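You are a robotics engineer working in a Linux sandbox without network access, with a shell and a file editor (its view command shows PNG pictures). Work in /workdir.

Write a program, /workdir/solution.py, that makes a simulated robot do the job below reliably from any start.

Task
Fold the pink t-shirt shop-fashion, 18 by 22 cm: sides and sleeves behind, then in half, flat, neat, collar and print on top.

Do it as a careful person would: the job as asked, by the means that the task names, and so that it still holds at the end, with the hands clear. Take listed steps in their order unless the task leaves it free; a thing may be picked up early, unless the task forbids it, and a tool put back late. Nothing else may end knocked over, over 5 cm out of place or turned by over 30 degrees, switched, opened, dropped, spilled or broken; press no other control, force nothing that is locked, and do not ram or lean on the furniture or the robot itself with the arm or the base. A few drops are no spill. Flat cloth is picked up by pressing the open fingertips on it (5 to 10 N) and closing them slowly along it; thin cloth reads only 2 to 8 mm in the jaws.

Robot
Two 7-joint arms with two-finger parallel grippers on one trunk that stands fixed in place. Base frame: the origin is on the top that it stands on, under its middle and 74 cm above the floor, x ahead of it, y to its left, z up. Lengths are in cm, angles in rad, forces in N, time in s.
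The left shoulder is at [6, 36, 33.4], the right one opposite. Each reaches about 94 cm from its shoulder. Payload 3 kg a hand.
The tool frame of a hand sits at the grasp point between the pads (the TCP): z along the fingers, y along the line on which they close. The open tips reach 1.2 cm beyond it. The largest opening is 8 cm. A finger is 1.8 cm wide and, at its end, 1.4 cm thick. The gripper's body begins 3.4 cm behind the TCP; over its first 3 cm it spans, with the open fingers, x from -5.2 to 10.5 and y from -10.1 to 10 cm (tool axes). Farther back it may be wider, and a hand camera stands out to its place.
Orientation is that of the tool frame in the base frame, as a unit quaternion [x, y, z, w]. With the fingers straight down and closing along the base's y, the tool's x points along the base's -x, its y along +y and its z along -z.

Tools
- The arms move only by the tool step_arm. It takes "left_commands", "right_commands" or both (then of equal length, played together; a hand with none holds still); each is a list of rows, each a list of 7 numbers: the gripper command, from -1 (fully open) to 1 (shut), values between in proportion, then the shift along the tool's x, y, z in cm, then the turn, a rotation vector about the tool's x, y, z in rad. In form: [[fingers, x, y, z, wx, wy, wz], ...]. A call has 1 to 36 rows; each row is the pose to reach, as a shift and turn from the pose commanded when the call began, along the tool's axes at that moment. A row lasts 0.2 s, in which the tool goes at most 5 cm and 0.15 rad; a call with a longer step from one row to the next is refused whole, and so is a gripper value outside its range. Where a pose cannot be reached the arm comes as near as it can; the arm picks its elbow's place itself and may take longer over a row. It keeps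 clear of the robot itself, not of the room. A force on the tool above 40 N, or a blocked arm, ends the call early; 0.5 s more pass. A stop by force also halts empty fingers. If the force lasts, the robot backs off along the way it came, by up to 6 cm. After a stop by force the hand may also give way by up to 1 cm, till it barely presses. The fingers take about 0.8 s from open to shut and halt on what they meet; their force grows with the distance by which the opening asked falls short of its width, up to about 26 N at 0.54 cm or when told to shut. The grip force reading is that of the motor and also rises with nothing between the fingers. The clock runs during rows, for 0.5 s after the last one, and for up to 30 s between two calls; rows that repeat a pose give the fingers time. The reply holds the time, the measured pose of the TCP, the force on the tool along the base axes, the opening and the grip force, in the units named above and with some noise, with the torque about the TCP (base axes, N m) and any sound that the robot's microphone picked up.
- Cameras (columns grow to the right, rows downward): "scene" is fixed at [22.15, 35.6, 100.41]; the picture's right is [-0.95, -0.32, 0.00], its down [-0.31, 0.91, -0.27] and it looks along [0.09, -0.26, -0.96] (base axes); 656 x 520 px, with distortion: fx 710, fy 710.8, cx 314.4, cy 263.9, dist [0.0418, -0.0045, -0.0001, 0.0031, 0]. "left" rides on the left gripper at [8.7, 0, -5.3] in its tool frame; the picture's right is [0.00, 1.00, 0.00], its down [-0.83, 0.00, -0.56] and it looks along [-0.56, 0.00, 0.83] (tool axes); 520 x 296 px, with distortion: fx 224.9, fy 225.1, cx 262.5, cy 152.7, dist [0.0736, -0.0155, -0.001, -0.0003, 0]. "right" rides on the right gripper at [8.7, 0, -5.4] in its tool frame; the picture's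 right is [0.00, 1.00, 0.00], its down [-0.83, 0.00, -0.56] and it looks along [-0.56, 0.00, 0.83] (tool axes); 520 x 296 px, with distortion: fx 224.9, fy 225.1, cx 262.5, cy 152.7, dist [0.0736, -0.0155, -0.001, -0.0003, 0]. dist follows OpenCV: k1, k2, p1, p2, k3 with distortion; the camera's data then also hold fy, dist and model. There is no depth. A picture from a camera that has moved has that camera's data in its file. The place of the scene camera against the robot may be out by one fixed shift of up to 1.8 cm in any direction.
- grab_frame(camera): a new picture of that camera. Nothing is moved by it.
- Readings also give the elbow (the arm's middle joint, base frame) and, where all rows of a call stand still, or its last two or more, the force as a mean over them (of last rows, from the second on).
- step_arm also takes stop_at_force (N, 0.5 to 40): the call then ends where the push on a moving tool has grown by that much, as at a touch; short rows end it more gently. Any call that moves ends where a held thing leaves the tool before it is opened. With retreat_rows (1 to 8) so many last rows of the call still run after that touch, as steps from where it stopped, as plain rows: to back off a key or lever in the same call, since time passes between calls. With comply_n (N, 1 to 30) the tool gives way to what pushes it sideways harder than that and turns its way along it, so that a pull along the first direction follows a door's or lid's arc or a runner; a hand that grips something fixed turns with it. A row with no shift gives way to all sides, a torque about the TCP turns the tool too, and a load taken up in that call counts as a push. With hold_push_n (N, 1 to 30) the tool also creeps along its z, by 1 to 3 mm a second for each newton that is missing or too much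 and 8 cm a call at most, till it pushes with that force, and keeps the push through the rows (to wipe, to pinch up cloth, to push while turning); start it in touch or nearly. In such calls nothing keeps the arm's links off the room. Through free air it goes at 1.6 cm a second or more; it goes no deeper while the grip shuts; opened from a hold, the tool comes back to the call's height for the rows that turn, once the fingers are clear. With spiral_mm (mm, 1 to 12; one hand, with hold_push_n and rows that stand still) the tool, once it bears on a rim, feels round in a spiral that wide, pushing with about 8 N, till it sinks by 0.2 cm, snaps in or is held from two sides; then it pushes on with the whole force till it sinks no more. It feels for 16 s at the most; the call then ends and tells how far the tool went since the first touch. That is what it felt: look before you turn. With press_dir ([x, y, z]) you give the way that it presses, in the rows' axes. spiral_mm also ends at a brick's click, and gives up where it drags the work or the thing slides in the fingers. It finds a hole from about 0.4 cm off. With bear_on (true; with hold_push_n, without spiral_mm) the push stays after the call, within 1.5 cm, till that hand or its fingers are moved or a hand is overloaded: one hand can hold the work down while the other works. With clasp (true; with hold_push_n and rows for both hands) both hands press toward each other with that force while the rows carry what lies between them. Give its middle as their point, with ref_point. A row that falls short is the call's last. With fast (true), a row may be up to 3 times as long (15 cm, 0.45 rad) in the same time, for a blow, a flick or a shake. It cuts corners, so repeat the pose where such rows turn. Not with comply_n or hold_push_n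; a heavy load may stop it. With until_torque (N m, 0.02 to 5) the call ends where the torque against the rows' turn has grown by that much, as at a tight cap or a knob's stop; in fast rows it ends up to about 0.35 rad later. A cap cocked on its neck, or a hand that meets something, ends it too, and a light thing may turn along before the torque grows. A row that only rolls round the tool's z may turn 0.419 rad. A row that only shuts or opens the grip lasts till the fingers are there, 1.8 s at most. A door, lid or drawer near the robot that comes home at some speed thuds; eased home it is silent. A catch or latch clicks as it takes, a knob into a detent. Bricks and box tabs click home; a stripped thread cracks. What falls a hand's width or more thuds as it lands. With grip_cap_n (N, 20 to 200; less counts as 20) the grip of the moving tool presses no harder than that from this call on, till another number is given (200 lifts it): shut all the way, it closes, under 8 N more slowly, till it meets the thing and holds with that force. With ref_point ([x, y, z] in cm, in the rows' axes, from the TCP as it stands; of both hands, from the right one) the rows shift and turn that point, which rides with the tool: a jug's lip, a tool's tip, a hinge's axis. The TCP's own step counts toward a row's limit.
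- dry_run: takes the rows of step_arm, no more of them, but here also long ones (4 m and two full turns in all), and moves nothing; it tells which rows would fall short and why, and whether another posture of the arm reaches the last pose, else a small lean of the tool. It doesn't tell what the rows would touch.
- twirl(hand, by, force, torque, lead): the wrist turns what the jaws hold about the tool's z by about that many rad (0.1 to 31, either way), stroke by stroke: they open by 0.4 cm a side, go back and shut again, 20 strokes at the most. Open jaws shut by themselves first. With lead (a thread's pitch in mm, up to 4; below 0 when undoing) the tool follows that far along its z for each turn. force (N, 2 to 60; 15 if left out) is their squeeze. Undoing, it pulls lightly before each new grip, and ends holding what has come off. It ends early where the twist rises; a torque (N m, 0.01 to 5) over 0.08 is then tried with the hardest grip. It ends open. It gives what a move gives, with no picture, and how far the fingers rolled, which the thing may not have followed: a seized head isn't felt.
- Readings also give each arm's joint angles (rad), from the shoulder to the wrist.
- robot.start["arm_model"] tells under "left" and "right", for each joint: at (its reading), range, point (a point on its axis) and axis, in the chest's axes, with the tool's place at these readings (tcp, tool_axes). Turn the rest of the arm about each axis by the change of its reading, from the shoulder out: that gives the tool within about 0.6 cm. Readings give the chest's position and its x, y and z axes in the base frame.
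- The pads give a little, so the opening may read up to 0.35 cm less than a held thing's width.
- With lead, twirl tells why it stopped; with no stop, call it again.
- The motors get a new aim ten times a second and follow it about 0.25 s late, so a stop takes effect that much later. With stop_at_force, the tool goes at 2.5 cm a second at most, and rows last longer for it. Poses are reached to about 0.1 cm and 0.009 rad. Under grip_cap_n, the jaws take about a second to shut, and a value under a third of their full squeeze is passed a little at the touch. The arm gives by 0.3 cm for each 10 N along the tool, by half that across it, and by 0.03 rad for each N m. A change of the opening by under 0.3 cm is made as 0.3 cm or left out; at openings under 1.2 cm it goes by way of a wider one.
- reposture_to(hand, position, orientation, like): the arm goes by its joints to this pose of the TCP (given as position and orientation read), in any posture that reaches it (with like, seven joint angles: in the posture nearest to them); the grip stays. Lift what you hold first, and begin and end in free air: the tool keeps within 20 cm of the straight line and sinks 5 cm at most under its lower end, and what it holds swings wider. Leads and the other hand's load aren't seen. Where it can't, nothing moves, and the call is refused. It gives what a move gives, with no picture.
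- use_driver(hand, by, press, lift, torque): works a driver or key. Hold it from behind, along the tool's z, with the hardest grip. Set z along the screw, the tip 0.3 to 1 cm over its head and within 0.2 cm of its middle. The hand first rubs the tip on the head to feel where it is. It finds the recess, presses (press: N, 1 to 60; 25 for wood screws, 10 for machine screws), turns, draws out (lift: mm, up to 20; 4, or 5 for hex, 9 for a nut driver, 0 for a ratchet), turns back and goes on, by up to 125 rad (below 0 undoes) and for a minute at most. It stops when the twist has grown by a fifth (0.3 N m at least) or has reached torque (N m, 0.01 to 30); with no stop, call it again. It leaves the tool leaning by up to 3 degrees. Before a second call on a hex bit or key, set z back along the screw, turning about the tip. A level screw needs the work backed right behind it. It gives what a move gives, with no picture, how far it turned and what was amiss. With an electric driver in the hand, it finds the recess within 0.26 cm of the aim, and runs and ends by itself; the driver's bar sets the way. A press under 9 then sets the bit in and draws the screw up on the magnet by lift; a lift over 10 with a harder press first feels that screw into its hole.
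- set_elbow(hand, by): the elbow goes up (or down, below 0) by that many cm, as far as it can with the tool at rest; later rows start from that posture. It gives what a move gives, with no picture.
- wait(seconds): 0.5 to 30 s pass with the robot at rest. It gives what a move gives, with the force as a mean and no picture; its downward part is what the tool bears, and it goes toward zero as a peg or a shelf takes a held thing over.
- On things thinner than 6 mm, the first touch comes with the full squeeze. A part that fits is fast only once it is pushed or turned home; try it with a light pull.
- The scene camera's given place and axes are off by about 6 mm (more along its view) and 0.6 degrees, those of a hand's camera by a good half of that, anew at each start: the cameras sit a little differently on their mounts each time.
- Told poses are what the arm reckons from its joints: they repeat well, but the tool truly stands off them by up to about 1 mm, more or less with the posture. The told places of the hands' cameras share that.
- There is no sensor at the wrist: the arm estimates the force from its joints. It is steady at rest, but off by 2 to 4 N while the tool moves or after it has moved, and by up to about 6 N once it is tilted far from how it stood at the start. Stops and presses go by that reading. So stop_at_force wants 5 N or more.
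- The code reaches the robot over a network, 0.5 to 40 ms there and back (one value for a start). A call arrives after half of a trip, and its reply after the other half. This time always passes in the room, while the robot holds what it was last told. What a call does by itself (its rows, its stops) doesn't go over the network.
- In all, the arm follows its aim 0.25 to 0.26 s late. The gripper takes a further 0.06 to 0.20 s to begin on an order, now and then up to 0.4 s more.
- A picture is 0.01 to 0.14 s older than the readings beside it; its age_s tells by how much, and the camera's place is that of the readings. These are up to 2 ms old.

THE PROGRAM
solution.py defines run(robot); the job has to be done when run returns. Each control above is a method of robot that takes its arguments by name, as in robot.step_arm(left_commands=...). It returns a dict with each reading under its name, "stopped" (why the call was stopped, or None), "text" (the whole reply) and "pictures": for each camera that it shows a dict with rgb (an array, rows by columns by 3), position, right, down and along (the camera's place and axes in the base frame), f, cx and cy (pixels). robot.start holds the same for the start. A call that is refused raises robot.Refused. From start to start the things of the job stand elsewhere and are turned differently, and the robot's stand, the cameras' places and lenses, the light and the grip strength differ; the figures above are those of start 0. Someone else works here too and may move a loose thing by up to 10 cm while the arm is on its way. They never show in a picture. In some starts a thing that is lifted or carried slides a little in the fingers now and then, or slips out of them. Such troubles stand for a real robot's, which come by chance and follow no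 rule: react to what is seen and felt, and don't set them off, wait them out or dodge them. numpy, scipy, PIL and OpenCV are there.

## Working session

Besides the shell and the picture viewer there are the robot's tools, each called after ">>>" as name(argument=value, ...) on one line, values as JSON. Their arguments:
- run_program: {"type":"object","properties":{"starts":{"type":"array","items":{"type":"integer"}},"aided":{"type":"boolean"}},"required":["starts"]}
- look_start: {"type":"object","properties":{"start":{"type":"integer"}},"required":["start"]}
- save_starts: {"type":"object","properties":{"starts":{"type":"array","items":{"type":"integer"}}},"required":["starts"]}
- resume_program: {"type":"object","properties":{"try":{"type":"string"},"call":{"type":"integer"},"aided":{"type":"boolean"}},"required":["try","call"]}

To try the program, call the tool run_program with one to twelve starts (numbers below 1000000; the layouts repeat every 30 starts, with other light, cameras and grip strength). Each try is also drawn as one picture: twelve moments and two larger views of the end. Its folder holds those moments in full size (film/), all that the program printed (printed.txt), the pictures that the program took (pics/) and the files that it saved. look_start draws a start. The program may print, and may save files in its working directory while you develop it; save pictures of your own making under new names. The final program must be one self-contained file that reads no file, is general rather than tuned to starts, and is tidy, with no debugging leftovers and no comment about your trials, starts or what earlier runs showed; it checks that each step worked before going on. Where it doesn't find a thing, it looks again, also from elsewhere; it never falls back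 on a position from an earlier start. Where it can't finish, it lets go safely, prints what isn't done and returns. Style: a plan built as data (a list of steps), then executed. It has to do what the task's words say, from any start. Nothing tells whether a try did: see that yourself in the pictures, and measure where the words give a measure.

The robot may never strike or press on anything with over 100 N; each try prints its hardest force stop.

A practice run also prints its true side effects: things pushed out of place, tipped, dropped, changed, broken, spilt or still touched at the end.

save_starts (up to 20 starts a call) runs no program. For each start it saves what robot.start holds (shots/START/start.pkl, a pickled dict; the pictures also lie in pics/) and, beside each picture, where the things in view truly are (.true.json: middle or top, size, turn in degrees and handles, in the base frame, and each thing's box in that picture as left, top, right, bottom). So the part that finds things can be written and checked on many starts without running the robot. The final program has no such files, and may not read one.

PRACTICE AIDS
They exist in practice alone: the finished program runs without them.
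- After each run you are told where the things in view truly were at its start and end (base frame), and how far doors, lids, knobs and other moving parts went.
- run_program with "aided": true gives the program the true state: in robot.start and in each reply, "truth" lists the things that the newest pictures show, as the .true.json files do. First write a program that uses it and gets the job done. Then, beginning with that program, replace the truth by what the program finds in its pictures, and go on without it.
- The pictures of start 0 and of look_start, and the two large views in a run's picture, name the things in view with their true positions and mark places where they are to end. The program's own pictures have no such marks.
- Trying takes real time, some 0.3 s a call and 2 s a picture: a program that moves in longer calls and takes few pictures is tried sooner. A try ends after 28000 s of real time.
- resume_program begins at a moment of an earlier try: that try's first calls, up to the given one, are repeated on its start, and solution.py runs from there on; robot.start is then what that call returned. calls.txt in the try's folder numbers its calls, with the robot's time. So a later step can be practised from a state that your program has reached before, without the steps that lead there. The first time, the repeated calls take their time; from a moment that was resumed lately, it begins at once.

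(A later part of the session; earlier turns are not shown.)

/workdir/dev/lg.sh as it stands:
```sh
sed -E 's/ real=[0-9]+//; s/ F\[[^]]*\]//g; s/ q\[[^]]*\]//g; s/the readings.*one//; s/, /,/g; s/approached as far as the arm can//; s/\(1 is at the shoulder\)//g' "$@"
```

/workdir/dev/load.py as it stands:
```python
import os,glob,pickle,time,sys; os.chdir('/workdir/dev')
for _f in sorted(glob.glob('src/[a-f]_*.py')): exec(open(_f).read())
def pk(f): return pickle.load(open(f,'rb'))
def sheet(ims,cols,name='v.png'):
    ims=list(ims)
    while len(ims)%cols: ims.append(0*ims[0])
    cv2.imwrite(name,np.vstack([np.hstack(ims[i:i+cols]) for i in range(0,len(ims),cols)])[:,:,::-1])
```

View /workdir/dev/v.png

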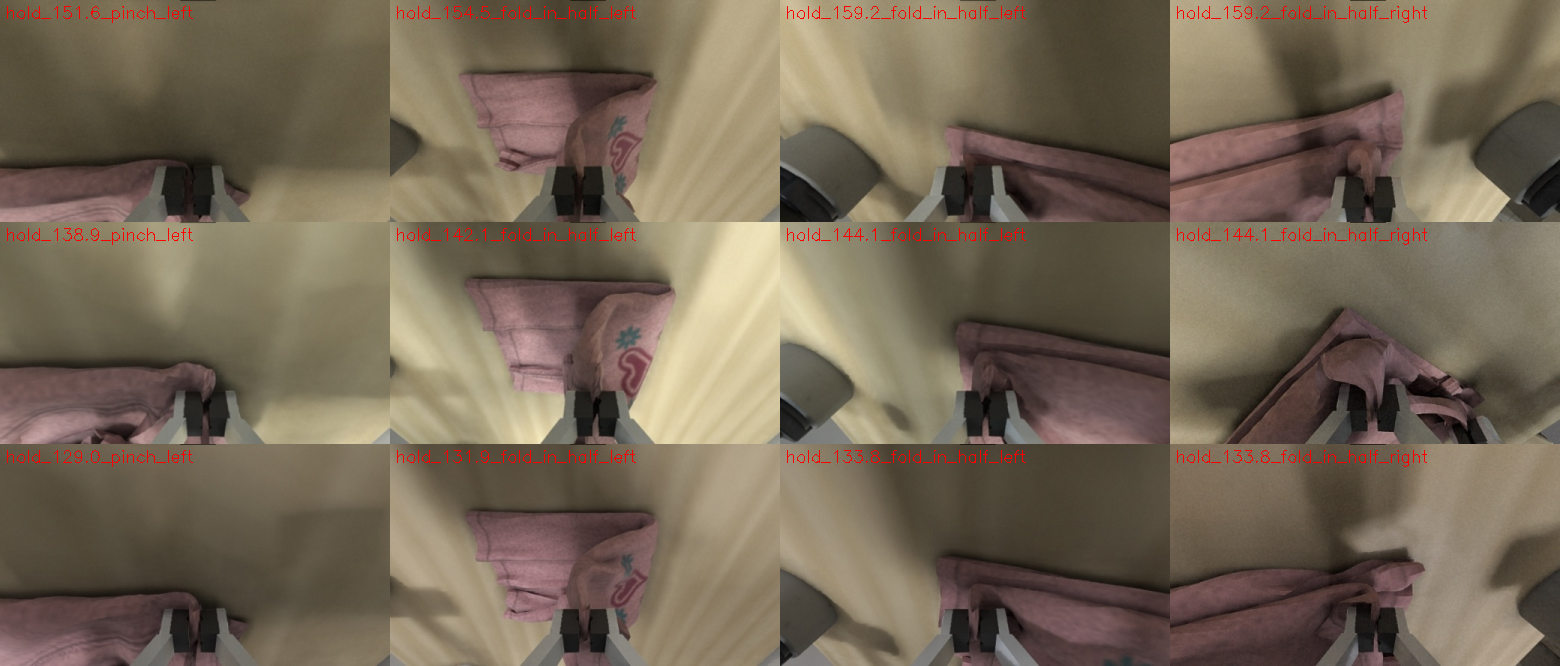

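```bash
cd /workdir/dev; grep -E "can|shift|pinch" ../runs/013_start8/log.txt | tail -6 | sh lg.sh | cut -c1-170; ls ../runs/013_start8/snap* | tail -5; BOX=36,66,-28,28 python zt.py 3 9 013 8:-4 8:-3 8:-2 2:-1 1:-2 1:-1 8:-5 5:-5 11:-5
```

```text
can True ('l',[53.4,7.0,2.2,-91.5,0.0]) ('r',[54.8,-7.0,2.2,88.5,0.0])
shift [53.4,7.0] [0.25 0.75]
shift [54.8,-7.0] [0.75 0.75]
[pinch] t=129.3   | l [53.7,7.8,2.2,-91.4,0.1,-0.2] o3.83 g0.1 | r [55.6,-6.3,2.1,88.7,-0.1,0.1] o3.8 g0.0
[pinch] t=131.4   | l [53.7,7.8,1.5,-91.5,0.2,-0.5] o3.77 g0.2 | r [55.7,-6.3,1.6,88.7,-0.1,0.2] o3.8 g0.4
[pinch] t=133.1   | l [51.8,7.8,1.6,-91.5,0.2,0.0] o0.6 g4.7 | r [53.8,-6.2,1.6,88.4,0.2,-0.2] o0.0 g18.7
../runs/013_start8/snap_021_look.pkl
../runs/013_start8/snap_022_close_view.pkl
../runs/013_start8/snap_023_close_view.pkl
../runs/013_start8/snap_024_look.pkl
../runs/013_start8/snap_025_look.pkl
```

View /workdir/dev/v.png

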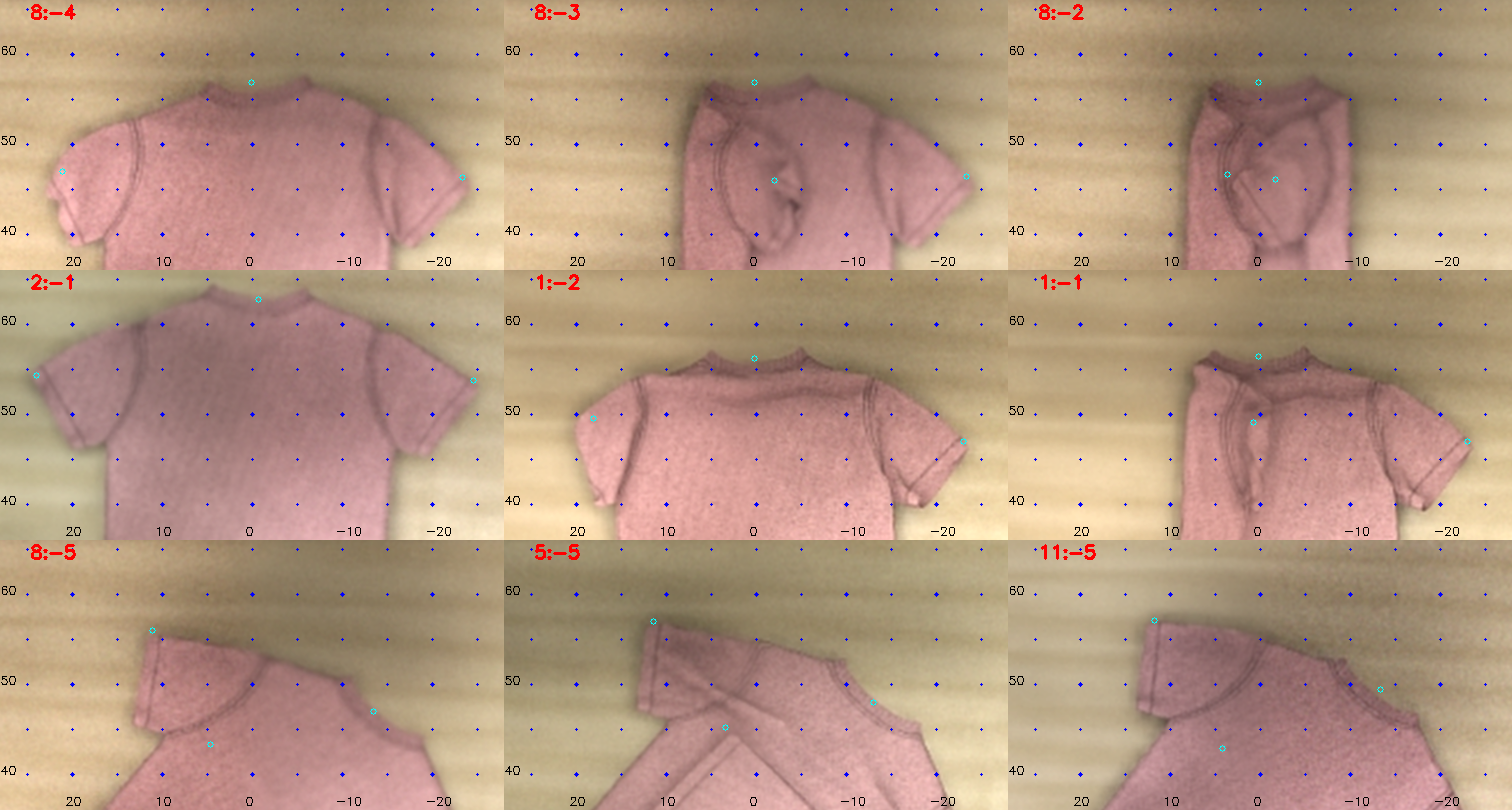

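```bash
cd /workdir; ls; ls dev dev/src; wc -l dev/src/*; cat dev/mk.sh; cat dev/src/a_head.py dev/src/b_rig.py
```

```text
dev
pics
runs
shots
solution.py
start0
dev:
e.py
fake.py
geo.py
kin.py
lg.sh
lib0.py
load.py
log.txt
mk.sh
mont.py
s2.py
s3.py
sheet.py
sheet0.png
sheet12.png
sheet18.png
sheet24.png
sheet6.png
sides.py
src
src_009
src_013
sv.py
t1.py
t2.py
t3.py
t4.py
t5.py
tf.py
tops.py
v.png
v2.png
vis0.py
zoom.py
zt.py
zz_exp_010.py

dev/src:
a_head.py
b_rig.py
c_shape.py
d_vision.py
e_skills.py
z_dev.py
zz_exp.py
   38 dev/src/a_head.py
  144 dev/src/b_rig.py
   85 dev/src/c_shape.py
  169 dev/src/d_vision.py
  296 dev/src/e_skills.py
   75 dev/src/z_dev.py
   30 dev/src/zz_exp.py
  837 total
cd /workdir/dev/src; cat [a-f]_*.py z_dev.py zz_exp.py > /workdir/solution.py
"""Spread out a crumpled pink t-shirt and fold it shop-fashion with two arms.

Lengths are in cm and angles in degrees unless a name says otherwise.
"""
from dataclasses import dataclass
from itertools import product

import cv2
import numpy as np
from scipy.spatial import cKDTree
from scipy.spatial.transform import Rotation

HANDS = ("left", "right")
SIDE = {"left": 1, "right": -1}
OTHER = {"left": "right", "right": "left"}
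BASE = {"left": np.array([6.0, 36.0]), "right": np.array([6.0, -36.0])}
CAMERA_IN_TOOL = np.array([8.7, 0.0, -5.3])
CAMERA_LEAN = 34.2
OPEN, SHUT = 8.0, 0.0

FOLDED_WIDTH = 18.0


class Trouble(Exception):
    """A step did not work out; the shirt has to be looked at anew."""


def unit(v):
    return np.asarray(v, float) / (np.linalg.norm(v) + 1e-9)


def heading(v):
    return np.degrees(np.arctan2(v[1], v[0]))


def direction(degrees):
    return np.array([np.cos(np.radians(degrees)), np.sin(np.radians(degrees))])



# ---------------------------------------------------------------- moving the hands

def tool_axes(yaw, pitch, roll=0.0):
    """Fingers down and closing along y, turned by yaw, tipped to the left by roll and forward by pitch."""
    return Rotation.from_euler("ZXY", [yaw, roll, -pitch], degrees=True).as_matrix() @ np.diag([-1.0, 1.0, -1.0])


def aim(at=None, yaw=None, pitch=None, jaws=None, roll=0.0):
    """A hand's aim: x, y, z, yaw, pitch, roll and opening. What is left out stays as it is."""
    return np.array([*((None,) * 3 if at is None else at), yaw, pitch, None if pitch is None else roll, jaws], float)


def camera_aim(at, yaw, tilt):
    """The aim that puts a hand's camera at a place, its view tilted up from straight down."""
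    pitch = tilt - CAMERA_LEAN
    return aim(np.array(at) - tool_axes(yaw, pitch) @ CAMERA_IN_TOOL, yaw, pitch, OPEN)


class Rig:
    """The two arms, moved along straight legs between aims."""

    ROW_CM, ROW_DEG, CALL_ROWS = 4.5, 7.0, 36

    def __init__(self, robot):
        self.robot, self.reading = robot, robot.start
        self.jaws = {h: self.opening(h) if self.opening(h) > 1.2 else SHUT for h in HANDS}
        self.yaw = {h: 0.0 for h in HANDS}

    def at(self, hand):
        return np.array(self.reading[hand + "_position"], float)

    def axes(self, hand):
        return Rotation.from_quat(self.reading[hand + "_orientation"]).as_matrix()

    def opening(self, hand):
        return self.reading[hand + "_opening"]

    def holds(self, hand, least=0.03):
        return self.jaws[hand] == SHUT and self.opening(hand) > least

    def pose(self, hand):
        axes = self.axes(hand)
        yaw = self.yaw[hand] + (heading(axes[:, 1]) - 90 - self.yaw[hand] + 180) % 360 - 180
        pitch = heading((-axes[:2, 0] @ direction(yaw), axes[:2, 2] @ direction(yaw)))
        return aim(self.at(hand), yaw, pitch, self.jaws[hand], np.degrees(np.arcsin(axes[2, 1])))

    def trace(self, legs):
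        """Each hand's pose for every row. A leg may also give its speed (cm a row) or its rows."""
        paths = {h: [self.pose(h)] for h in HANDS if any(h in leg for leg in legs)}
        for leg in legs:
            ways = {h: np.nan_to_num(leg.get(h, aim()) - path[-1]) for h, path in paths.items()}
            rows = max(max(np.linalg.norm(way[:3]) / leg.get("speed", self.ROW_CM),
                           np.linalg.norm(way[3:6]) / self.ROW_DEG) for way in ways.values())
            if leg.get("ease"):
                shares = (1 - np.cos(np.linspace(0, np.pi, int(rows * np.pi / 2) + 2)[1:])) / 2
            else:
                shares = np.linspace(0, 1, max(int(np.ceil(rows)), leg.get("rows", 1)) + 1)[1:]
            for h, path in paths.items():
                path.extend(path[-1] + shares[:, None] * ways[h])
        return {h: path[1:] for h, path in paths.items()}

    def commands(self, hand, poses):
        at, axes = self.at(hand), self.axes(hand)
        return [[float(v) for v in (np.clip(1 - p[6] / 4, -1, 1), *axes.T @ (p[:3] - at),
                                    *Rotation.from_matrix(axes.T @ tool_axes(*p[3:6])).as_rotvec())]
                for p in poses]

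    def move(self, *legs, **options):
        """Play the legs; any stop is trouble."""
        paths = self.trace(legs)
        for first in range(0, max(map(len, paths.values())), self.CALL_ROWS):
            part = {h: path[first:first + self.CALL_ROWS] for h, path in paths.items()}
            rows = {h + "_commands": self.commands(h, poses) for h, poses in part.items()}
            try:
                self.reading = self.robot.step_arm(**rows, **options)
            except self.robot.Refused as why:
                raise Trouble(f"a move was refused: {why}")
            for h, poses in part.items():
                self.yaw[h], self.jaws[h] = poses[-1][3], round(poses[-1][6], 2)
            if self.reading["stopped"]:
                raise Trouble(str(self.reading["stopped"]))

    def can(self, *legs):
        """Whether the arms could play the legs."""
        paths = self.trace(legs)
        step = len(next(iter(paths.values()))) // self.CALL_ROWS + 1
        rows = {h + "_commands": self.commands(h, path[::-step][::-1]) for h, path in paths.items()}
        try:
            return "fall short" not in self.robot.dry_run(**rows)["text"]
        except self.robot.Refused:
            return False

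    def reach(self, *legs):
        """Play the legs and make sure that the hands have arrived."""
        ends = {h: path[-1][:3] for h, path in self.trace(legs).items()}
        self.move(*legs)
        if any(np.linalg.norm(self.at(h) - end) > 1.0 for h, end in ends.items()):
            raise Trouble("a hand fell short of its aim")

    def straighten(self, hand, like):
        """Bring an elbow that has swung to the side back over its arm."""
        if abs(self.reading[hand + "_joint angles"][2]) > 0.45:
            try:
                self.reading = self.robot.reposture_to(hand=hand, position=self.reading[hand + "_position"],
                                                       orientation=self.reading[hand + "_orientation"], like=like)
            except self.robot.Refused:
                pass

    def picture(self, hand):
        return {**self.robot.grab_frame(camera=hand)["pictures"][hand], "open": self.jaws[hand] == OPEN}


# Outermost points of a hand and its camera, and the middle of its wrist, in the tool frame.
HAND_HULL = np.array([(x, side * y, z) for x, y in ((4, 10.1), (-4, 10.1), (-5.2, 5), (10.5, 4.5))
                      for side in (1, -1) for z in (-3.4, -9)])
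WRIST_IN_TOOL = np.array([0.0, 0.0, -21.0])


def wrist_of(pose):
    return (pose[:3] + tool_axes(*pose[3:6]) @ WRIST_IN_TOOL)[:2]


def cramp(hand, pose, wall):
    """By how much a hand low over the table lacks room: at the wall, at the robot, or in its own reach."""
    hull, wrist = (HAND_HULL @ tool_axes(*pose[3:6]).T + pose[:3])[:, :2], wrist_of(pose)
    to_bases = min(np.linalg.norm(hull - base, axis=1).min() for base in BASE.values())
    reach = np.linalg.norm(wrist - BASE[hand])
    return max(0, hull[:, 0].max() + 1 - wall, wrist[0] + 8 - wall, 10.5 - to_bases,
               9.5 - np.linalg.norm(hull, axis=1).min(), 28 - reach, (33 - reach) / 10, reach - 76)


def backed_off(hand, pose, distance):
    """The aim a distance back from a pose; near its own base the hand leans away from the robot."""
    lean = np.clip(4 * (36 - np.linalg.norm(wrist_of(pose) - BASE[hand])), 0, 22)
    cos, sin = direction(pose[3])
    leaned = pose + (0, 0, 0, 0, -lean * cos, lean * sin, 0)
    return leaned - distance * np.r_[tool_axes(*leaned[3:6])[:, 2], 0, 0, 0, 0]


def own_side(hand, pose):
    """The aim high over a hand's own half of the table from which it goes to a pose, or leaves it."""
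    return aim((max(pose[0], 33), SIDE[hand] * max(SIDE[hand] * pose[1], 15), max(pose[2], 30)), *pose[3:5], OPEN, pose[5])
```

```bash
cd /workdir; cat dev/src/c_shape.py dev/src/d_vision.py
```

```text
# ---------------------------------------------------------------- the shirt's outline

# The flat shirt: u runs across it from the middle, v down from the top of the collar.
MARKS = {"nape": (0.0, 1.6), "collar": (2.8, 1.3), "neck": (5.4, 0.0), "seam": (14.8, 4.7), "arm": (18.5, 6.8),
         "tip": (24.7, 10.3), "cuff": (19.5, 18.9), "pit": (16.1, 17.6), "waist": (16.1, 24.0),
         "corner": (16.1, 44.0), "hem": (0.0, 44.0)}
LENGTH = MARKS["hem"][1]


def mark(name, side=1):
    return np.array(MARKS[name]) * (side, 1)


def marks(names, side):
    return [mark(name, side) for name in names.split()]


def evenly(line, step=1.0):
    """Points at even steps along a line, and the normals to its right."""
    line = np.array(line, float)
    run = np.r_[0, np.cumsum(np.linalg.norm(np.diff(line, axis=0), axis=1))]
    points = np.stack([np.interp(np.arange(0, run[-1], step), run, line[:, k]) for k in (0, 1)], 1)
    along = np.gradient(points, axis=0)
    return points, along[:, ::-1] * (1, -1) / np.linalg.norm(along, axis=1, keepdims=True).clip(1e-9)


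def stretch_of(names, other_names, side=1):
    """A stretch of the outline, counter-clockwise: down one side to the hem's middle or up to the nape, and on."""
    line = marks(names, side) + marks(other_names, -side)
    first, second = line[0] - (0, 22), line[1] - (0, 22)
    return line if first[0] * second[1] > first[1] * second[0] else line[::-1]


WHOLE = stretch_of("nape collar neck seam tip cuff pit corner", "corner pit cuff tip seam neck collar nape")
HEM_END = stretch_of("waist corner", "corner waist")
YOKES = [stretch_of("cuff tip seam neck collar nape", "collar neck seam arm", side) for side in (1, -1)]


def rigid(a, b, weights):
    """The turn and shift that bring points a nearest to points b."""
    mean_a, mean_b = weights @ a / weights.sum(), weights @ b / weights.sum()
    cov = (weights[:, None] * (a - mean_a)).T @ (b - mean_b)
    cos, sin = direction(heading((np.trace(cov), cov[0, 1] - cov[1, 0])))
    turn = np.array([[cos, -sin], [sin, cos]])
    return turn, mean_b - turn @ mean_a


class Fit:
    """A stretch of the shirt's outline, laid on the rim that is seen where it fits best."""

    def __init__(self, stretch, rim, normals):
        self.own, self.own_normals = evenly(stretch)
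        self.rim, self.normals = rim, normals
        self.tree = cKDTree(np.c_[rim, 1.5 * normals])
        starts = []
        for first in range(0, len(rim), 2):
            seen = rim[(first + 2 * np.arange(len(self.own))) % len(rim)]
            turn, shift = rigid(self.own, seen, np.ones(len(seen)))
            starts.append((np.linalg.norm(self.own @ turn.T + shift - seen, axis=1).mean(), first, turn, shift))
        tries = [self.settle(turn, shift) for _, _, turn, shift in sorted(starts)[:24]]
        self.error, self.turn, self.shift = min(tries, key=lambda t: t[0])

    def settle(self, turn, shift):
        for _ in range(12):
            gaps, nearest = self.tree.query(np.c_[self.own @ turn.T + shift, 1.5 * self.own_normals @ turn.T])
            turn, shift = rigid(self.own, self.rim[nearest], 1 / np.maximum(gaps, 0.8))
        return np.sqrt(np.mean(gaps ** 2)), turn, shift

    def place(self, point):
        """Where a point of the flat shirt would lie on the table."""
        return np.asarray(point, float) @ self.turn.T + self.shift

    def way(self, vector):
        return self.turn @ unit(vector)

    def edge(self, point, outward):
        """The point of the rim that matches a point on the shirt's edge."""
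        return self.rim[self.tree.query(np.r_[self.place(point), 1.5 * self.way(outward)])[1]]

    def corner(self, point, outward, within=5.0):
        """The point of the rim that juts out most near a corner of the shirt."""
        gaps = np.linalg.norm(self.rim - self.place(point), axis=1)
        return self.rim[np.argmax(self.rim @ self.way(outward) - 0.2 * gaps - 2 * np.maximum(gaps - within, 0))]


# ---------------------------------------------------------------- seeing

PER_CM = 4
ORIGIN = np.array([8.0, -66.0])
GRID = np.stack(np.meshgrid(np.arange(72 * PER_CM), np.arange(136 * PER_CM), indexing="ij"), -1) / PER_CM + ORIGIN


def lens(picture):
    matrix = [[picture["f"], 0, picture["cx"]], [0, picture.get("fy", picture["f"]), picture["cy"]], [0, 0, 1]]
    return np.array(matrix, float), np.array(picture.get("dist", np.zeros(5)), float)


def camera_axes(picture):
    return np.array([picture["right"], picture["down"], picture["along"]], float)


def pixels_of(picture, points):
    """Where points show in a picture; those far out of its view come out below zero."""
    local = (points - picture["position"]) @ camera_axes(picture).T
    x, y = np.moveaxis(local[..., :2] / np.maximum(local[..., 2:], 1e-3), -1, 0)
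    matrix, (k1, k2, p1, p2, k3) = lens(picture)
    r = np.minimum(x * x + y * y, 3)
    gain = 1 + k1 * r + k2 * r ** 2 + k3 * r ** 3
    bent = np.stack([x * gain + 2 * p1 * x * y + p2 * (r + 2 * x * x),
                     y * gain + 2 * p2 * x * y + p1 * (r + 2 * y * y)], -1)
    return np.where(r[..., None] < 3, bent * np.diag(matrix)[:2] + matrix[:2, 2], -9)


def rays_of(picture, pixels):
    flat = cv2.undistortPoints(np.asarray(pixels, float).reshape(-1, 1, 2), *lens(picture))[:, 0]
    rays = np.c_[flat, np.ones(len(flat))] @ camera_axes(picture)
    return rays / np.linalg.norm(rays, axis=1, keepdims=True)


def tint(rgb):
    """Redness and yellowness, which shade and brightness leave much as they are."""
    logs = np.log(cv2.GaussianBlur(rgb.astype(np.float32), (0, 0), 1.0) + 4)
    return logs[..., :2] - logs[..., 1:]


def from_above(picture, height):
    """A hand camera's picture laid on the table's grid, and the cells that it shows clear of the fingers."""
    pixels = pixels_of(picture, np.dstack([GRID, np.full(GRID.shape[:2], height)])).astype(np.float32)
    column, row = pixels[..., 0], pixels[..., 1]
    rows, columns = picture["rgb"].shape[:2]
    between_fingers = (np.abs(column - picture["cx"]) < 58) & (row < rows - 3) & picture.get("open", True)
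    shown = (column > 2) & (column < columns - 3) & (row > 5) & ((row < picture["cy"] + 48) | between_fingers)
    return cv2.remap(picture["rgb"], column, row, cv2.INTER_CUBIC), shown


def largest_patch(mask):
    """The largest patch of a mask, tidied and with its holes filled."""
    mask = cv2.morphologyEx(mask.astype(np.uint8), cv2.MORPH_OPEN, np.ones((3, 3), np.uint8))
    mask = cv2.morphologyEx(mask, cv2.MORPH_CLOSE, np.ones((3, 3), np.uint8))
    contours = cv2.findContours(mask, cv2.RETR_EXTERNAL, cv2.CHAIN_APPROX_NONE)[0]
    patch = np.zeros_like(mask)
    if contours:
        cv2.drawContours(patch, [max(contours, key=cv2.contourArea)], -1, 1, -1)
    return patch > 0


def is_pink(tints):
    """Pink, by tints that are measured against the table's."""
    red, yellow = tints[..., 0], tints[..., 1]
    return (red > 0.06) & (yellow < -0.07) & (red - yellow > 0.19)


def table_tint(picture):
    rgb, shown = from_above(picture, 0.0)
    tints = tint(rgb)[shown & (np.abs(GRID - (36, 0)) < (20, 44)).all(-1) & (rgb.min(-1) > 30)]
    return np.median(tints[tints[:, 1] > np.median(tints[:, 1]) - 0.02], axis=0)


def wall_in(picture, table):
    """The x at which the table's colour ends, straight ahead of the camera."""
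    rgb, shown = from_above(picture, 0.0)
    tints = tint(rgb) - table
    ahead = shown & (np.abs(GRID[..., 1] - picture["position"][1]) < 10)
    grey = (tints[..., 1] < -0.1) & (tints[..., 0] < 0.03) & ahead
    ended = grey.sum(1) >= 0.5 * ahead.sum(1)
    xs = GRID[:, 0, 0]
    return xs[np.argmax((ended & (xs > 50)) | (xs == xs[-1]))] - 1.0


class View:
    """The shirt on the table, seen from above."""

    def __init__(self, pictures, tables):
        total, weights = 0, 1e-6
        for hand, picture in pictures.items():
            rgb, shown = from_above(picture, 0.5)
            weight = shown * np.exp(-np.sum((GRID - picture["position"][:2]) ** 2, -1) / 30 ** 2)
            total, weights = total + weight[..., None] * (tint(rgb) - tables[hand]), weights + weight
        self.tints, self.shown = total / weights[..., None], weights > 1e-5
        self.mask = largest_patch(is_pink(self.tints))
        self.area = self.mask.sum() / PER_CM ** 2
        self.depth = cv2.distanceTransform(self.mask.astype(np.uint8), cv2.DIST_L2, 5) / PER_CM

    @property
    def middle(self):
        return GRID[self.mask].mean(0)

    def print_area(self):
        """How much shows of the print's dark red and teal."""
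        inside = self.depth > 1.0
        red, yellow = (self.tints[inside] - np.median(self.tints[inside], axis=0)).T
        return np.sum((np.abs(red) > 0.15) & (yellow < 0.1)) / PER_CM ** 2

    def reach(self, start, way, half_width):
        """How far the cloth reaches from a place, over a band of lines along one way."""
        cells = GRID[self.mask] - start
        ahead, aside = cells @ way, cells @ direction(heading(way) + 90)
        lines = [ahead[np.abs(aside - u) < 0.3] for u in np.arange(-half_width, half_width + 0.1, 0.5)]
        ends = [line.max() for line in lines if len(line)]
        if not ends:
            raise Trouble("the shirt does not lie where it was seen")
        return np.percentile(ends, 70)

    def shift_to(self, later, point):
        """How far the cloth round a point lies off in a later view, or None if it is not there."""
        row, column = np.round((point - ORIGIN) * PER_CM).astype(int)
        half, reach = 6 * PER_CM, 3 * PER_CM

        def window(mask, size):
            return cv2.getRectSubPix(mask.astype(np.float32), (2 * size + 1,) * 2, (float(column), float(row)))

        shown = window(later.shown, half)
        misfit = cv2.matchTemplate(window(self.mask, half + reach), window(later.mask, half), cv2.TM_SQDIFF,
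                                   mask=shown) / max(shown.sum(), 1)
        shifts = (reach - np.moveaxis(np.indices(misfit.shape), 0, -1)) / PER_CM
        best = np.unravel_index(np.argmin(misfit + 0.01 * np.linalg.norm(shifts, axis=-1)), misfit.shape)
        return shifts[best] if misfit[best] < 0.15 and np.abs(shifts[best]).max() < 2.8 else None

    def fit(self, *stretches):
        contour = max(cv2.findContours(self.mask.astype(np.uint8), cv2.RETR_EXTERNAL, cv2.CHAIN_APPROX_NONE)[0], key=len)
        ring = contour[::-1, 0, ::-1] / PER_CM + ORIGIN
        ring = sum(np.roll(ring, k, 0) for k in range(-2, 3)) / 5
        if cv2.contourArea(ring.astype(np.float32), oriented=True) < 0:
            ring = ring[::-1]
        rim, normals = evenly(ring, 0.5)
        return min((Fit(stretch, rim, normals) for stretch in stretches), key=lambda fit: fit.error)


def low_corners(picture, table):
    """Rays to the corners at the lower end of the hanging shirt, in a picture from the side."""
    tints = tint(picture["rgb"]) - table
    patch = largest_patch(is_pink(tints) | (tints[..., 0] > 0.15) & (tints[..., 1] < 0.02))
    if patch.sum() < 300:
        return np.zeros((0, 3))
    ring = max(cv2.findContours(patch.astype(np.uint8), cv2.RETR_EXTERNAL, cv2.CHAIN_APPROX_NONE)[0], key=len)
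    rays = rays_of(picture, ring)
    before, after = np.roll(rays, 10, 0), np.roll(rays, -10, 0)
    jut = rays - (before + after) / 2
    outside = pixels_of(picture, picture["position"] + rays + 0.02 * jut / np.linalg.norm(jut, axis=1)[:, None])
    column, row = np.clip(np.nan_to_num(outside).round().astype(int), 0, np.array(patch.shape[::-1]) - 1).T
    sharp = np.linalg.norm(jut, axis=1) / np.linalg.norm(after - before, axis=1).clip(0.02)
    sharp = np.where(~patch[row, column] & (jut[:, 2] < 0), sharp, 0)
    peak = (sharp > 0.15) & (sharp == np.max([np.roll(sharp, k) for k in range(-10, 11)], axis=0))
    corners = rays[peak & (rays[:, 2] < rays[:, 2].min() + 0.15)]
    return corners if len(corners) else rays[[np.argmin(rays[:, 2])]]


def crossing(origins, rays):
    """The point nearest to two rays, and the gap between them."""
    runs = np.linalg.lstsq(np.stack([rays[0], -rays[1]], 1), origins[1] - origins[0], rcond=None)[0]
    a, b = (origin + run * ray for origin, run, ray in zip(origins, runs, rays))
    return (a + b) / 2, np.linalg.norm(a - b)
```

```bash
cd /workdir; cat dev/src/e_skills.py
```

```text
# ---------------------------------------------------------------- handling the shirt

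PINCH_JAWS = 3.8
HANG_X = 40.0
LOOK_POSTURE = [0.55, -0.3, 0.0, 1.9, 0.0, 1.85, 0.5]
P = dict(inset=1.8, plough=3.5, shoulder=12.0, tip=0.0, drop=3.0)


@dataclass
class Grip:
    """A pinch: the inner finger is set on the cloth and stays there, the outer one sweeps up to it."""
    middle: np.ndarray
    outward: np.ndarray
    yaw: float
    pitch: float = 0.0

    @classmethod
    def at_edge(cls, edge, outward, inset, yaw):
        """A pinch square to an edge, with whichever of its two yaws is nearer to the given one."""
        return cls(edge - inset * outward, outward, yaw + (heading(outward) - yaw) % 180 - 90)

    @property
    def point(self):
        return self.middle - PINCH_JAWS / 2 * self.outward

    def pose(self, height):
        return aim((*self.middle, height), self.yaw, self.pitch, OPEN)

    def stances(self, hand, wall):
        """This pinch with the hand turned and tipped in the ways that leave it room, the best first."""
        rated = []
        for turn, pitch in product(range(-90, 91, 10), (15, 8, 0, -10, -20, -30)):
            grip = Grip(self.middle, direction(heading(self.outward) + turn), self.yaw + turn, pitch)
            rated.append((abs(turn) / 30 + abs(pitch) / 25 + 3 * cramp(hand, grip.pose(1.5), wall), grip))
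        return [grip for _, grip in sorted(rated, key=lambda pair: pair[0])]


class Folder:
    """The robot at its table, with what it last saw there."""

    def __init__(self, robot):
        self.rig = Rig(robot)
        self.tables, self.wall, self.view = {}, None, None

    # ---- looking

    def look(self):
        """Look down on the table with both hands; look to the sides too if the shirt isn't there."""
        rig = self.rig
        for y in (0, 18, -18):
            rig.move({h: aim((None, None, max(rig.at(h)[2], 20))) for h in HANDS},
                     {h: own_side(h, rig.pose(h)) for h in HANDS},
                     {h: camera_aim((35, y + 14.5 * SIDE[h], 57), 0, 11) for h in HANDS})
            for hand in HANDS:
                rig.straighten(hand, LOOK_POSTURE)
            pictures = {h: rig.picture(h) for h in HANDS}
            if self.wall is None:
                self.tables = {h: table_tint(pictures[h]) for h in HANDS}
                self.wall = min(wall_in(pictures[h], self.tables[h]) for h in HANDS)
            self.view = View(pictures, self.tables)
            if self.view.area > 120:
                return
        raise Trouble("the shirt is not to be seen")

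    def close_view(self, hand):
        return View({hand: self.rig.picture(hand)}, self.tables)

    # ---- taking hold and letting go

    def approach(self, wanted, height):
        """Bring the hands over the grips, in the best stances that the arms can take; returns these."""
        stances = {h: grip.stances(h, self.wall) for h, grip in wanted.items()}
        for rank in range(6):
            grips = {h: stances[h][rank] for h in wanted}
            above, near = ({h: backed_off(h, g.pose(height), d) for h, g in grips.items()} for d in (20, 11))
            legs = [{h: own_side(h, pose) for h, pose in above.items()}, above, near]
            if self.rig.can(*legs, {h: g.pose(height) for h, g in grips.items()}):
                self.rig.reach(*legs)
                return grips
        raise Trouble("the arms cannot get at the shirt")

    def pinch(self, wanted, height=2.2):
        """Pinch the cloth up from the table, after a close look at each place; returns the grips taken."""
        rig, grips = self.rig, self.approach(wanted, height)
        for h, grip in grips.items():
            shift = self.view.shift_to(self.close_view(h), grip.middle)
            if shift is None:
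                raise Trouble("the shirt does not lie where it was seen")
            grip.middle = grip.middle + shift
        rig.reach({h: aim((*g.middle, height + 1.5), g.yaw, g.pitch, PINCH_JAWS) for h, g in grips.items()},
                  {h: aim((*g.middle, height)) for h, g in grips.items()})
        rig.move({h: aim() for h in grips} | {"rows": int(2.5 * height)}, hold_push_n=8)
        rig.move({h: aim((*g.point + 0.7 * g.outward, None), jaws=1.4) for h, g in grips.items()} | {"rows": 4},
                 {h: aim((*g.point, None), jaws=SHUT) for h, g in grips.items()},
                 {h: aim() for h in grips}, hold_push_n=8)
        self.check_hold(*grips)
        return grips

    def check_hold(self, *hands):
        for hand in hands:
            if not self.rig.holds(hand):
                raise Trouble(f"the {hand} hand has no cloth")

    def release(self, hands=HANDS, wipe=(0, 0)):
        """Open, wipe the edge that was held out flat, and rise."""
        rig = self.rig
        ends = {h: np.r_[rig.pose(h)[:6], 3.0] + (*wipe, 0, 0, 0, 0, 0) for h in hands}
        rig.move({h: aim(jaws=3.0) for h in hands}, ends | {"speed": 1.2},
                 {h: backed_off(h, end, 4) for h, end in ends.items()} | {"speed": 2},
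                 {h: backed_off(h, end, 18) for h, end in ends.items()})

    def let_go(self):
        """Put down whatever is held, in the middle of the table, and raise the hands."""
        rig = self.rig
        holders = [h for h in HANDS if rig.holds(h) and rig.at(h)[2] > 20]
        idle = [h for h in HANDS if h not in holders]
        if idle:
            rig.move({h: aim(jaws=OPEN) for h in idle},
                     {h: aim((None, None, max(rig.at(h)[2], 30))) for h in idle},
                     {h: aim((38, 34 * SIDE[h], 40), 0, 0) for h in idle})
        if holders:
            rig.move({h: aim((46, 14 * SIDE[h] * (len(holders) - 1), 42), 0, 0) for h in holders},
                     {h: aim((32, None, 8)) for h in holders})
            self.release(holders)

    # ---- untangling

    def lift_heap(self):
        """Pinch the shirt wherever it is easy to reach; returns the hand that has it."""
        rig, middle = self.rig, self.view.middle
        hand = "left" if middle[1] > 0 else "right"
        other = OTHER[hand]
        rig.move({other: aim((40, 32 * SIDE[other], 34), 90 * SIDE[hand], 40),
                  hand: camera_aim((max(middle[0], 30), middle[1], 42), 0, 0)})
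        self.view = self.close_view(hand)
        if self.view.area < 120:
            raise Trouble("the shirt does not lie where it was seen")
        inner = GRID[self.view.depth > min(5.0, 0.7 * self.view.depth.max())]
        point = inner[np.argmin(np.linalg.norm(inner - (44, 10 * SIDE[hand]), axis=1))]
        bearing = heading(point - BASE[hand])
        self.pinch({hand: Grip.at_edge(point, direction(bearing + 90), 0, bearing)}, height=3.3)
        rig.move({hand: aim((None, None, 14))}, {hand: aim((HANG_X, 14 * SIDE[hand], 38), -30 * SIDE[hand], 10)},
                 {hand: self.hanging_aim(hand, 67), "ease": True})
        self.check_hold(hand)
        return hand

    @staticmethod
    def hanging_aim(hand, height):
        return aim((HANG_X, 0, height), -60 * SIDE[hand], 45)

    def lowest_corner(self, hand):
        """The lowest corner of the shirt that the other hand holds up, from two pictures."""
        rig, plumb, side = self.rig, self.rig.at(OTHER[hand]), SIDE[hand]
        origins, rays = [], []
        for dx, z in ((6, 34), (-6, 26)):
            rig.move({hand: camera_aim((plumb[0] + dx, plumb[1] + 29 * side, z), -90 * side, 90)})
            picture = rig.picture(hand)
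            origins.append(np.array(picture["position"]))
            rays.append(low_corners(picture, self.tables[hand]))
        crossings = [crossing(origins, (a, b)) for a in rays[0] for b in rays[1]]
        corners = [(p[2] + 2 * gap, p) for p, gap in crossings
                   if gap < 1.2 and np.linalg.norm((p - plumb)[:2]) < 15 and 12 < p[2] < plumb[2] - 18]
        return min(corners, key=lambda c: c[0])[1] if corners else None

    def catch_lowest_corner(self, hand, single):
        """Take the hanging shirt's lowest corner; the holder turns it if it is not found or missed."""
        rig, holder, side = self.rig, OTHER[hand], SIDE[hand]
        for turn, thickest in ((45, 0.3), (-90, 0.3), (65, 0.45), (-45, 0.45), (0, 1.0)):
            corner = self.lowest_corner(hand)
            self.check_hold(holder)
            if corner is not None and corner[2] < 22 and rig.at(holder)[2] < 72:
                rig.move({holder: aim((None, None, 75)), "ease": True})
                continue
            if corner is not None and corner[2] > 18:
                grip = corner + (0, -0.4 * side, 1.8)
                away = aim(grip + (0, 9 * side, 0), -90 * side, 88, 6.5)
                rig.move({hand: away}, {hand: aim(grip), "speed": 3}, {hand: aim(jaws=SHUT)}, {hand: aim()})
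                if rig.holds(hand, 0.1) and not (single and rig.holds(hand, thickest)):
                    return
                rig.move({hand: aim(jaws=OPEN)}, {hand: away})
            rig.move({holder: aim(yaw=rig.yaw[holder] + turn * side), "ease": True})
        raise Trouble("the hanging shirt's corner could not be caught")

    def hand_over(self, hand):
        """The other hand lets go, and this one holds the shirt up."""
        rig, other, side = self.rig, OTHER[hand], SIDE[hand]
        rig.move({hand: aim((HANG_X, 13 * side, 54), -80 * side, 55),
                  other: aim((HANG_X, -13 * side, 60), 80 * side, 20)})
        self.check_hold(hand)
        rig.move({other: aim(jaws=OPEN)},
                 {other: aim((42, -27 * side, 60), 90 * side, 35), hand: aim((HANG_X, 8 * side, 68), -60 * side, 45)},
                 {other: aim((46, -24 * side, 40), 90 * side, 55), hand: self.hanging_aim(hand, 75), "ease": True})
        self.check_hold(hand)

    def spread(self):
        """Pass the shirt from corner to corner till two far ones are held, then lay it out."""
        rig = self.rig
        hand = OTHER[self.lift_heap()]
        for catches in range(1, 5):
            self.catch_lowest_corner(hand, single=catches > 1)
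            span = np.linalg.norm(rig.at("left") - rig.at("right"))
            if catches == 4 or catches > 1 and span > 42:
                break
            self.hand_over(hand)
            hand = OTHER[hand]
        far = min(self.wall - 7, 60)

        def both(x, z, yaw, pitch):
            return {h: aim((x, SIDE[h] * (span + 3.5) / 2, z), -SIDE[h] * yaw, pitch) for h in HANDS}

        rig.move(both(far - 13, 44, 50, 30), both(far - 13, 39, 20, 20) | {"rows": 5})
        self.check_hold(*HANDS)
        rig.move(both(far, 39, 15, 20), both(far - 4, 31, 15, 15), both(far - 32, 2.8, 40, -28))
        self.release()

    # ---- laying flat

    def lay_by_shoulders(self, fit):
        places = [(P['shoulder'] * side, (P['shoulder'] - 5.4) / 2) for side in (1, -1)]
        self.lay_face_down([fit.edge(p, (np.sign(p[0]), -2)) for p in places], fit.way((0, -1)), places[0][1])

    def lay_by_hem(self, fit):
        self.lay_face_down([fit.edge((14.0 * side, LENGTH), (0, 1)) for side in (1, -1)], fit.way((0, 1)), 0.0)

    def lay_face_down(self, edges, outward, beyond):
        """Lift the shirt by two points on one end's edge and draw it down on its face, straight ahead."""
        rig, stub = self.rig, beyond + P['inset'] + PINCH_JAWS / 2
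        edges = dict(zip(HANDS, sorted(edges, key=heading, reverse=True)))
        ahead = heading(edges["left"] - edges["right"]) - 90
        travel = -1 if (outward @ direction(ahead) < 0) != (self.view.print_area() > 5) else 1
        middle = np.clip(self.wall - 7.2, 57.5, 65) - LENGTH / 2
        first = np.clip(middle - travel * (LENGTH / 2 + 5), 14, self.wall - 4.5)
        last = min(middle + travel * (LENGTH / 2 - stub), self.wall - 11.5)
        top = LENGTH - stub + 4
        grips = self.pinch({h: Grip.at_edge(edges[h], outward, P['inset'], ahead - 90 * SIDE[h]) for h in HANDS})
        half = np.linalg.norm(grips["left"].point - grips["right"].point) / 2 + 0.4

        def both(x, z, tip):
            return {h: aim((x, SIDE[h] * half, z), -90 * SIDE[h], 0, roll=SIDE[h] * tip) for h in HANDS}

        ready = both(first + 13 * travel, top + 2, 35 if travel < 0 else -20)
        rig.move({h: backed_off(h, rig.pose(h), 7) for h in HANDS}, ready, ready | {"rows": 6})
        self.check_hold(*HANDS)
        rig.move(both(first, top, 50 if travel < 0 else -35),
                 both(last, P['drop'], min(travel * P['tip'], -np.clip(4 * (28 - last), 0, 20))))
        self.check_hold(*HANDS)
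        self.release(wipe=(np.clip(travel * P['plough'], 17 - last, self.wall - 11.2 - last), 0))

    # ---- folding

    def fold_side(self, fit, side, line):
        """Turn one side and its sleeve over onto the back; line is the fold's distance from the middle."""
        rig, outward = self.rig, fit.way((side, 0))
        tip = fit.corner(mark("tip", side), (side, -0.25)) + fit.way((0, 0.5)) - 0.6 * outward
        near, far = sorted([tip, fit.edge(mark("corner", side) - (0, 2.2), (side, 0))], key=lambda edge: edge[0])
        own = "left" if outward[1] > 0 else "right"
        grips = self.pinch({own: Grip.at_edge(far, outward, P['inset'], 0),
                            OTHER[own]: Grip.at_edge(near, outward, P['inset'], 0)})
        radius = {h: (g.point - fit.place((0, 0))) @ outward - line - 0.4 for h, g in grips.items()}
        legs = []
        for share in np.linspace(0, 1, 11)[1:]:
            cos, sin = direction(180 * share)
            legs.append({h: aim((*g.point - radius[h] * (1 - cos) * outward,
                                 1.8 + share * (0.8 + radius[h] / 12) + 0.8 * radius[h] * sin)) for h, g in grips.items()})
        rig.move(*legs)
        self.check_hold(*HANDS)
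        self.release(wipe=-P['plough'] * outward)

    def fold_in_half(self, middle, down):
        """Take the strip by its shoulders and turn the collar's half over onto the hem's."""
        rig, ahead = self.rig, (heading(down) + 90) % 180 - 90
        lanes = {h: middle + 7 * SIDE[h] * direction(ahead + 90) for h in HANDS}
        tops = {h: lane - self.view.reach(lane, -down, 1.0) * down for h, lane in lanes.items()}
        grips = self.pinch({h: Grip.at_edge(tops[h], -down, 1.6, ahead - 90 * SIDE[h]) for h in HANDS})
        start = np.mean([g.point for g in grips.values()], axis=0)
        stub = self.view.reach(middle, -down, 8) + (start - middle) @ down
        end = start + (self.view.reach(start, down, 6) - stub) * down
        drag = max(end[0] - (self.wall - 13), 0)

        def both(centre, z):
            lean = np.clip(4 * (28 - centre[0]), 0, 20)
            return {h: aim((*g.point - start + centre, z), None, 0, roll=-SIDE[h] * lean)
                    for h, g in grips.items()} | {"speed": 3}

        radius = ((end - start) @ down - drag) / 2
        lift = both(start, 5 + 4.5 * np.sqrt(drag)) if drag else both(start + 0.3 * radius * down, 0.7 * radius)
        under = start + 1.4 * radius * down
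        rig.move(lift, both(start + radius * down, 16), both(under, 15))
        self.check_hold(*HANDS)
        close = View({h: rig.picture(h) for h in HANDS}, self.tables)
        end = under + (close.reach(under, down, 6) - stub) * down
        rig.move(both(end - 3 * down, 9), both(end, 4.2))
        self.check_hold(*HANDS)
        self.release(wipe=down * np.clip(min(self.wall - 11.2 - end[0], end[0] - 16), 0, P['plough']))
```

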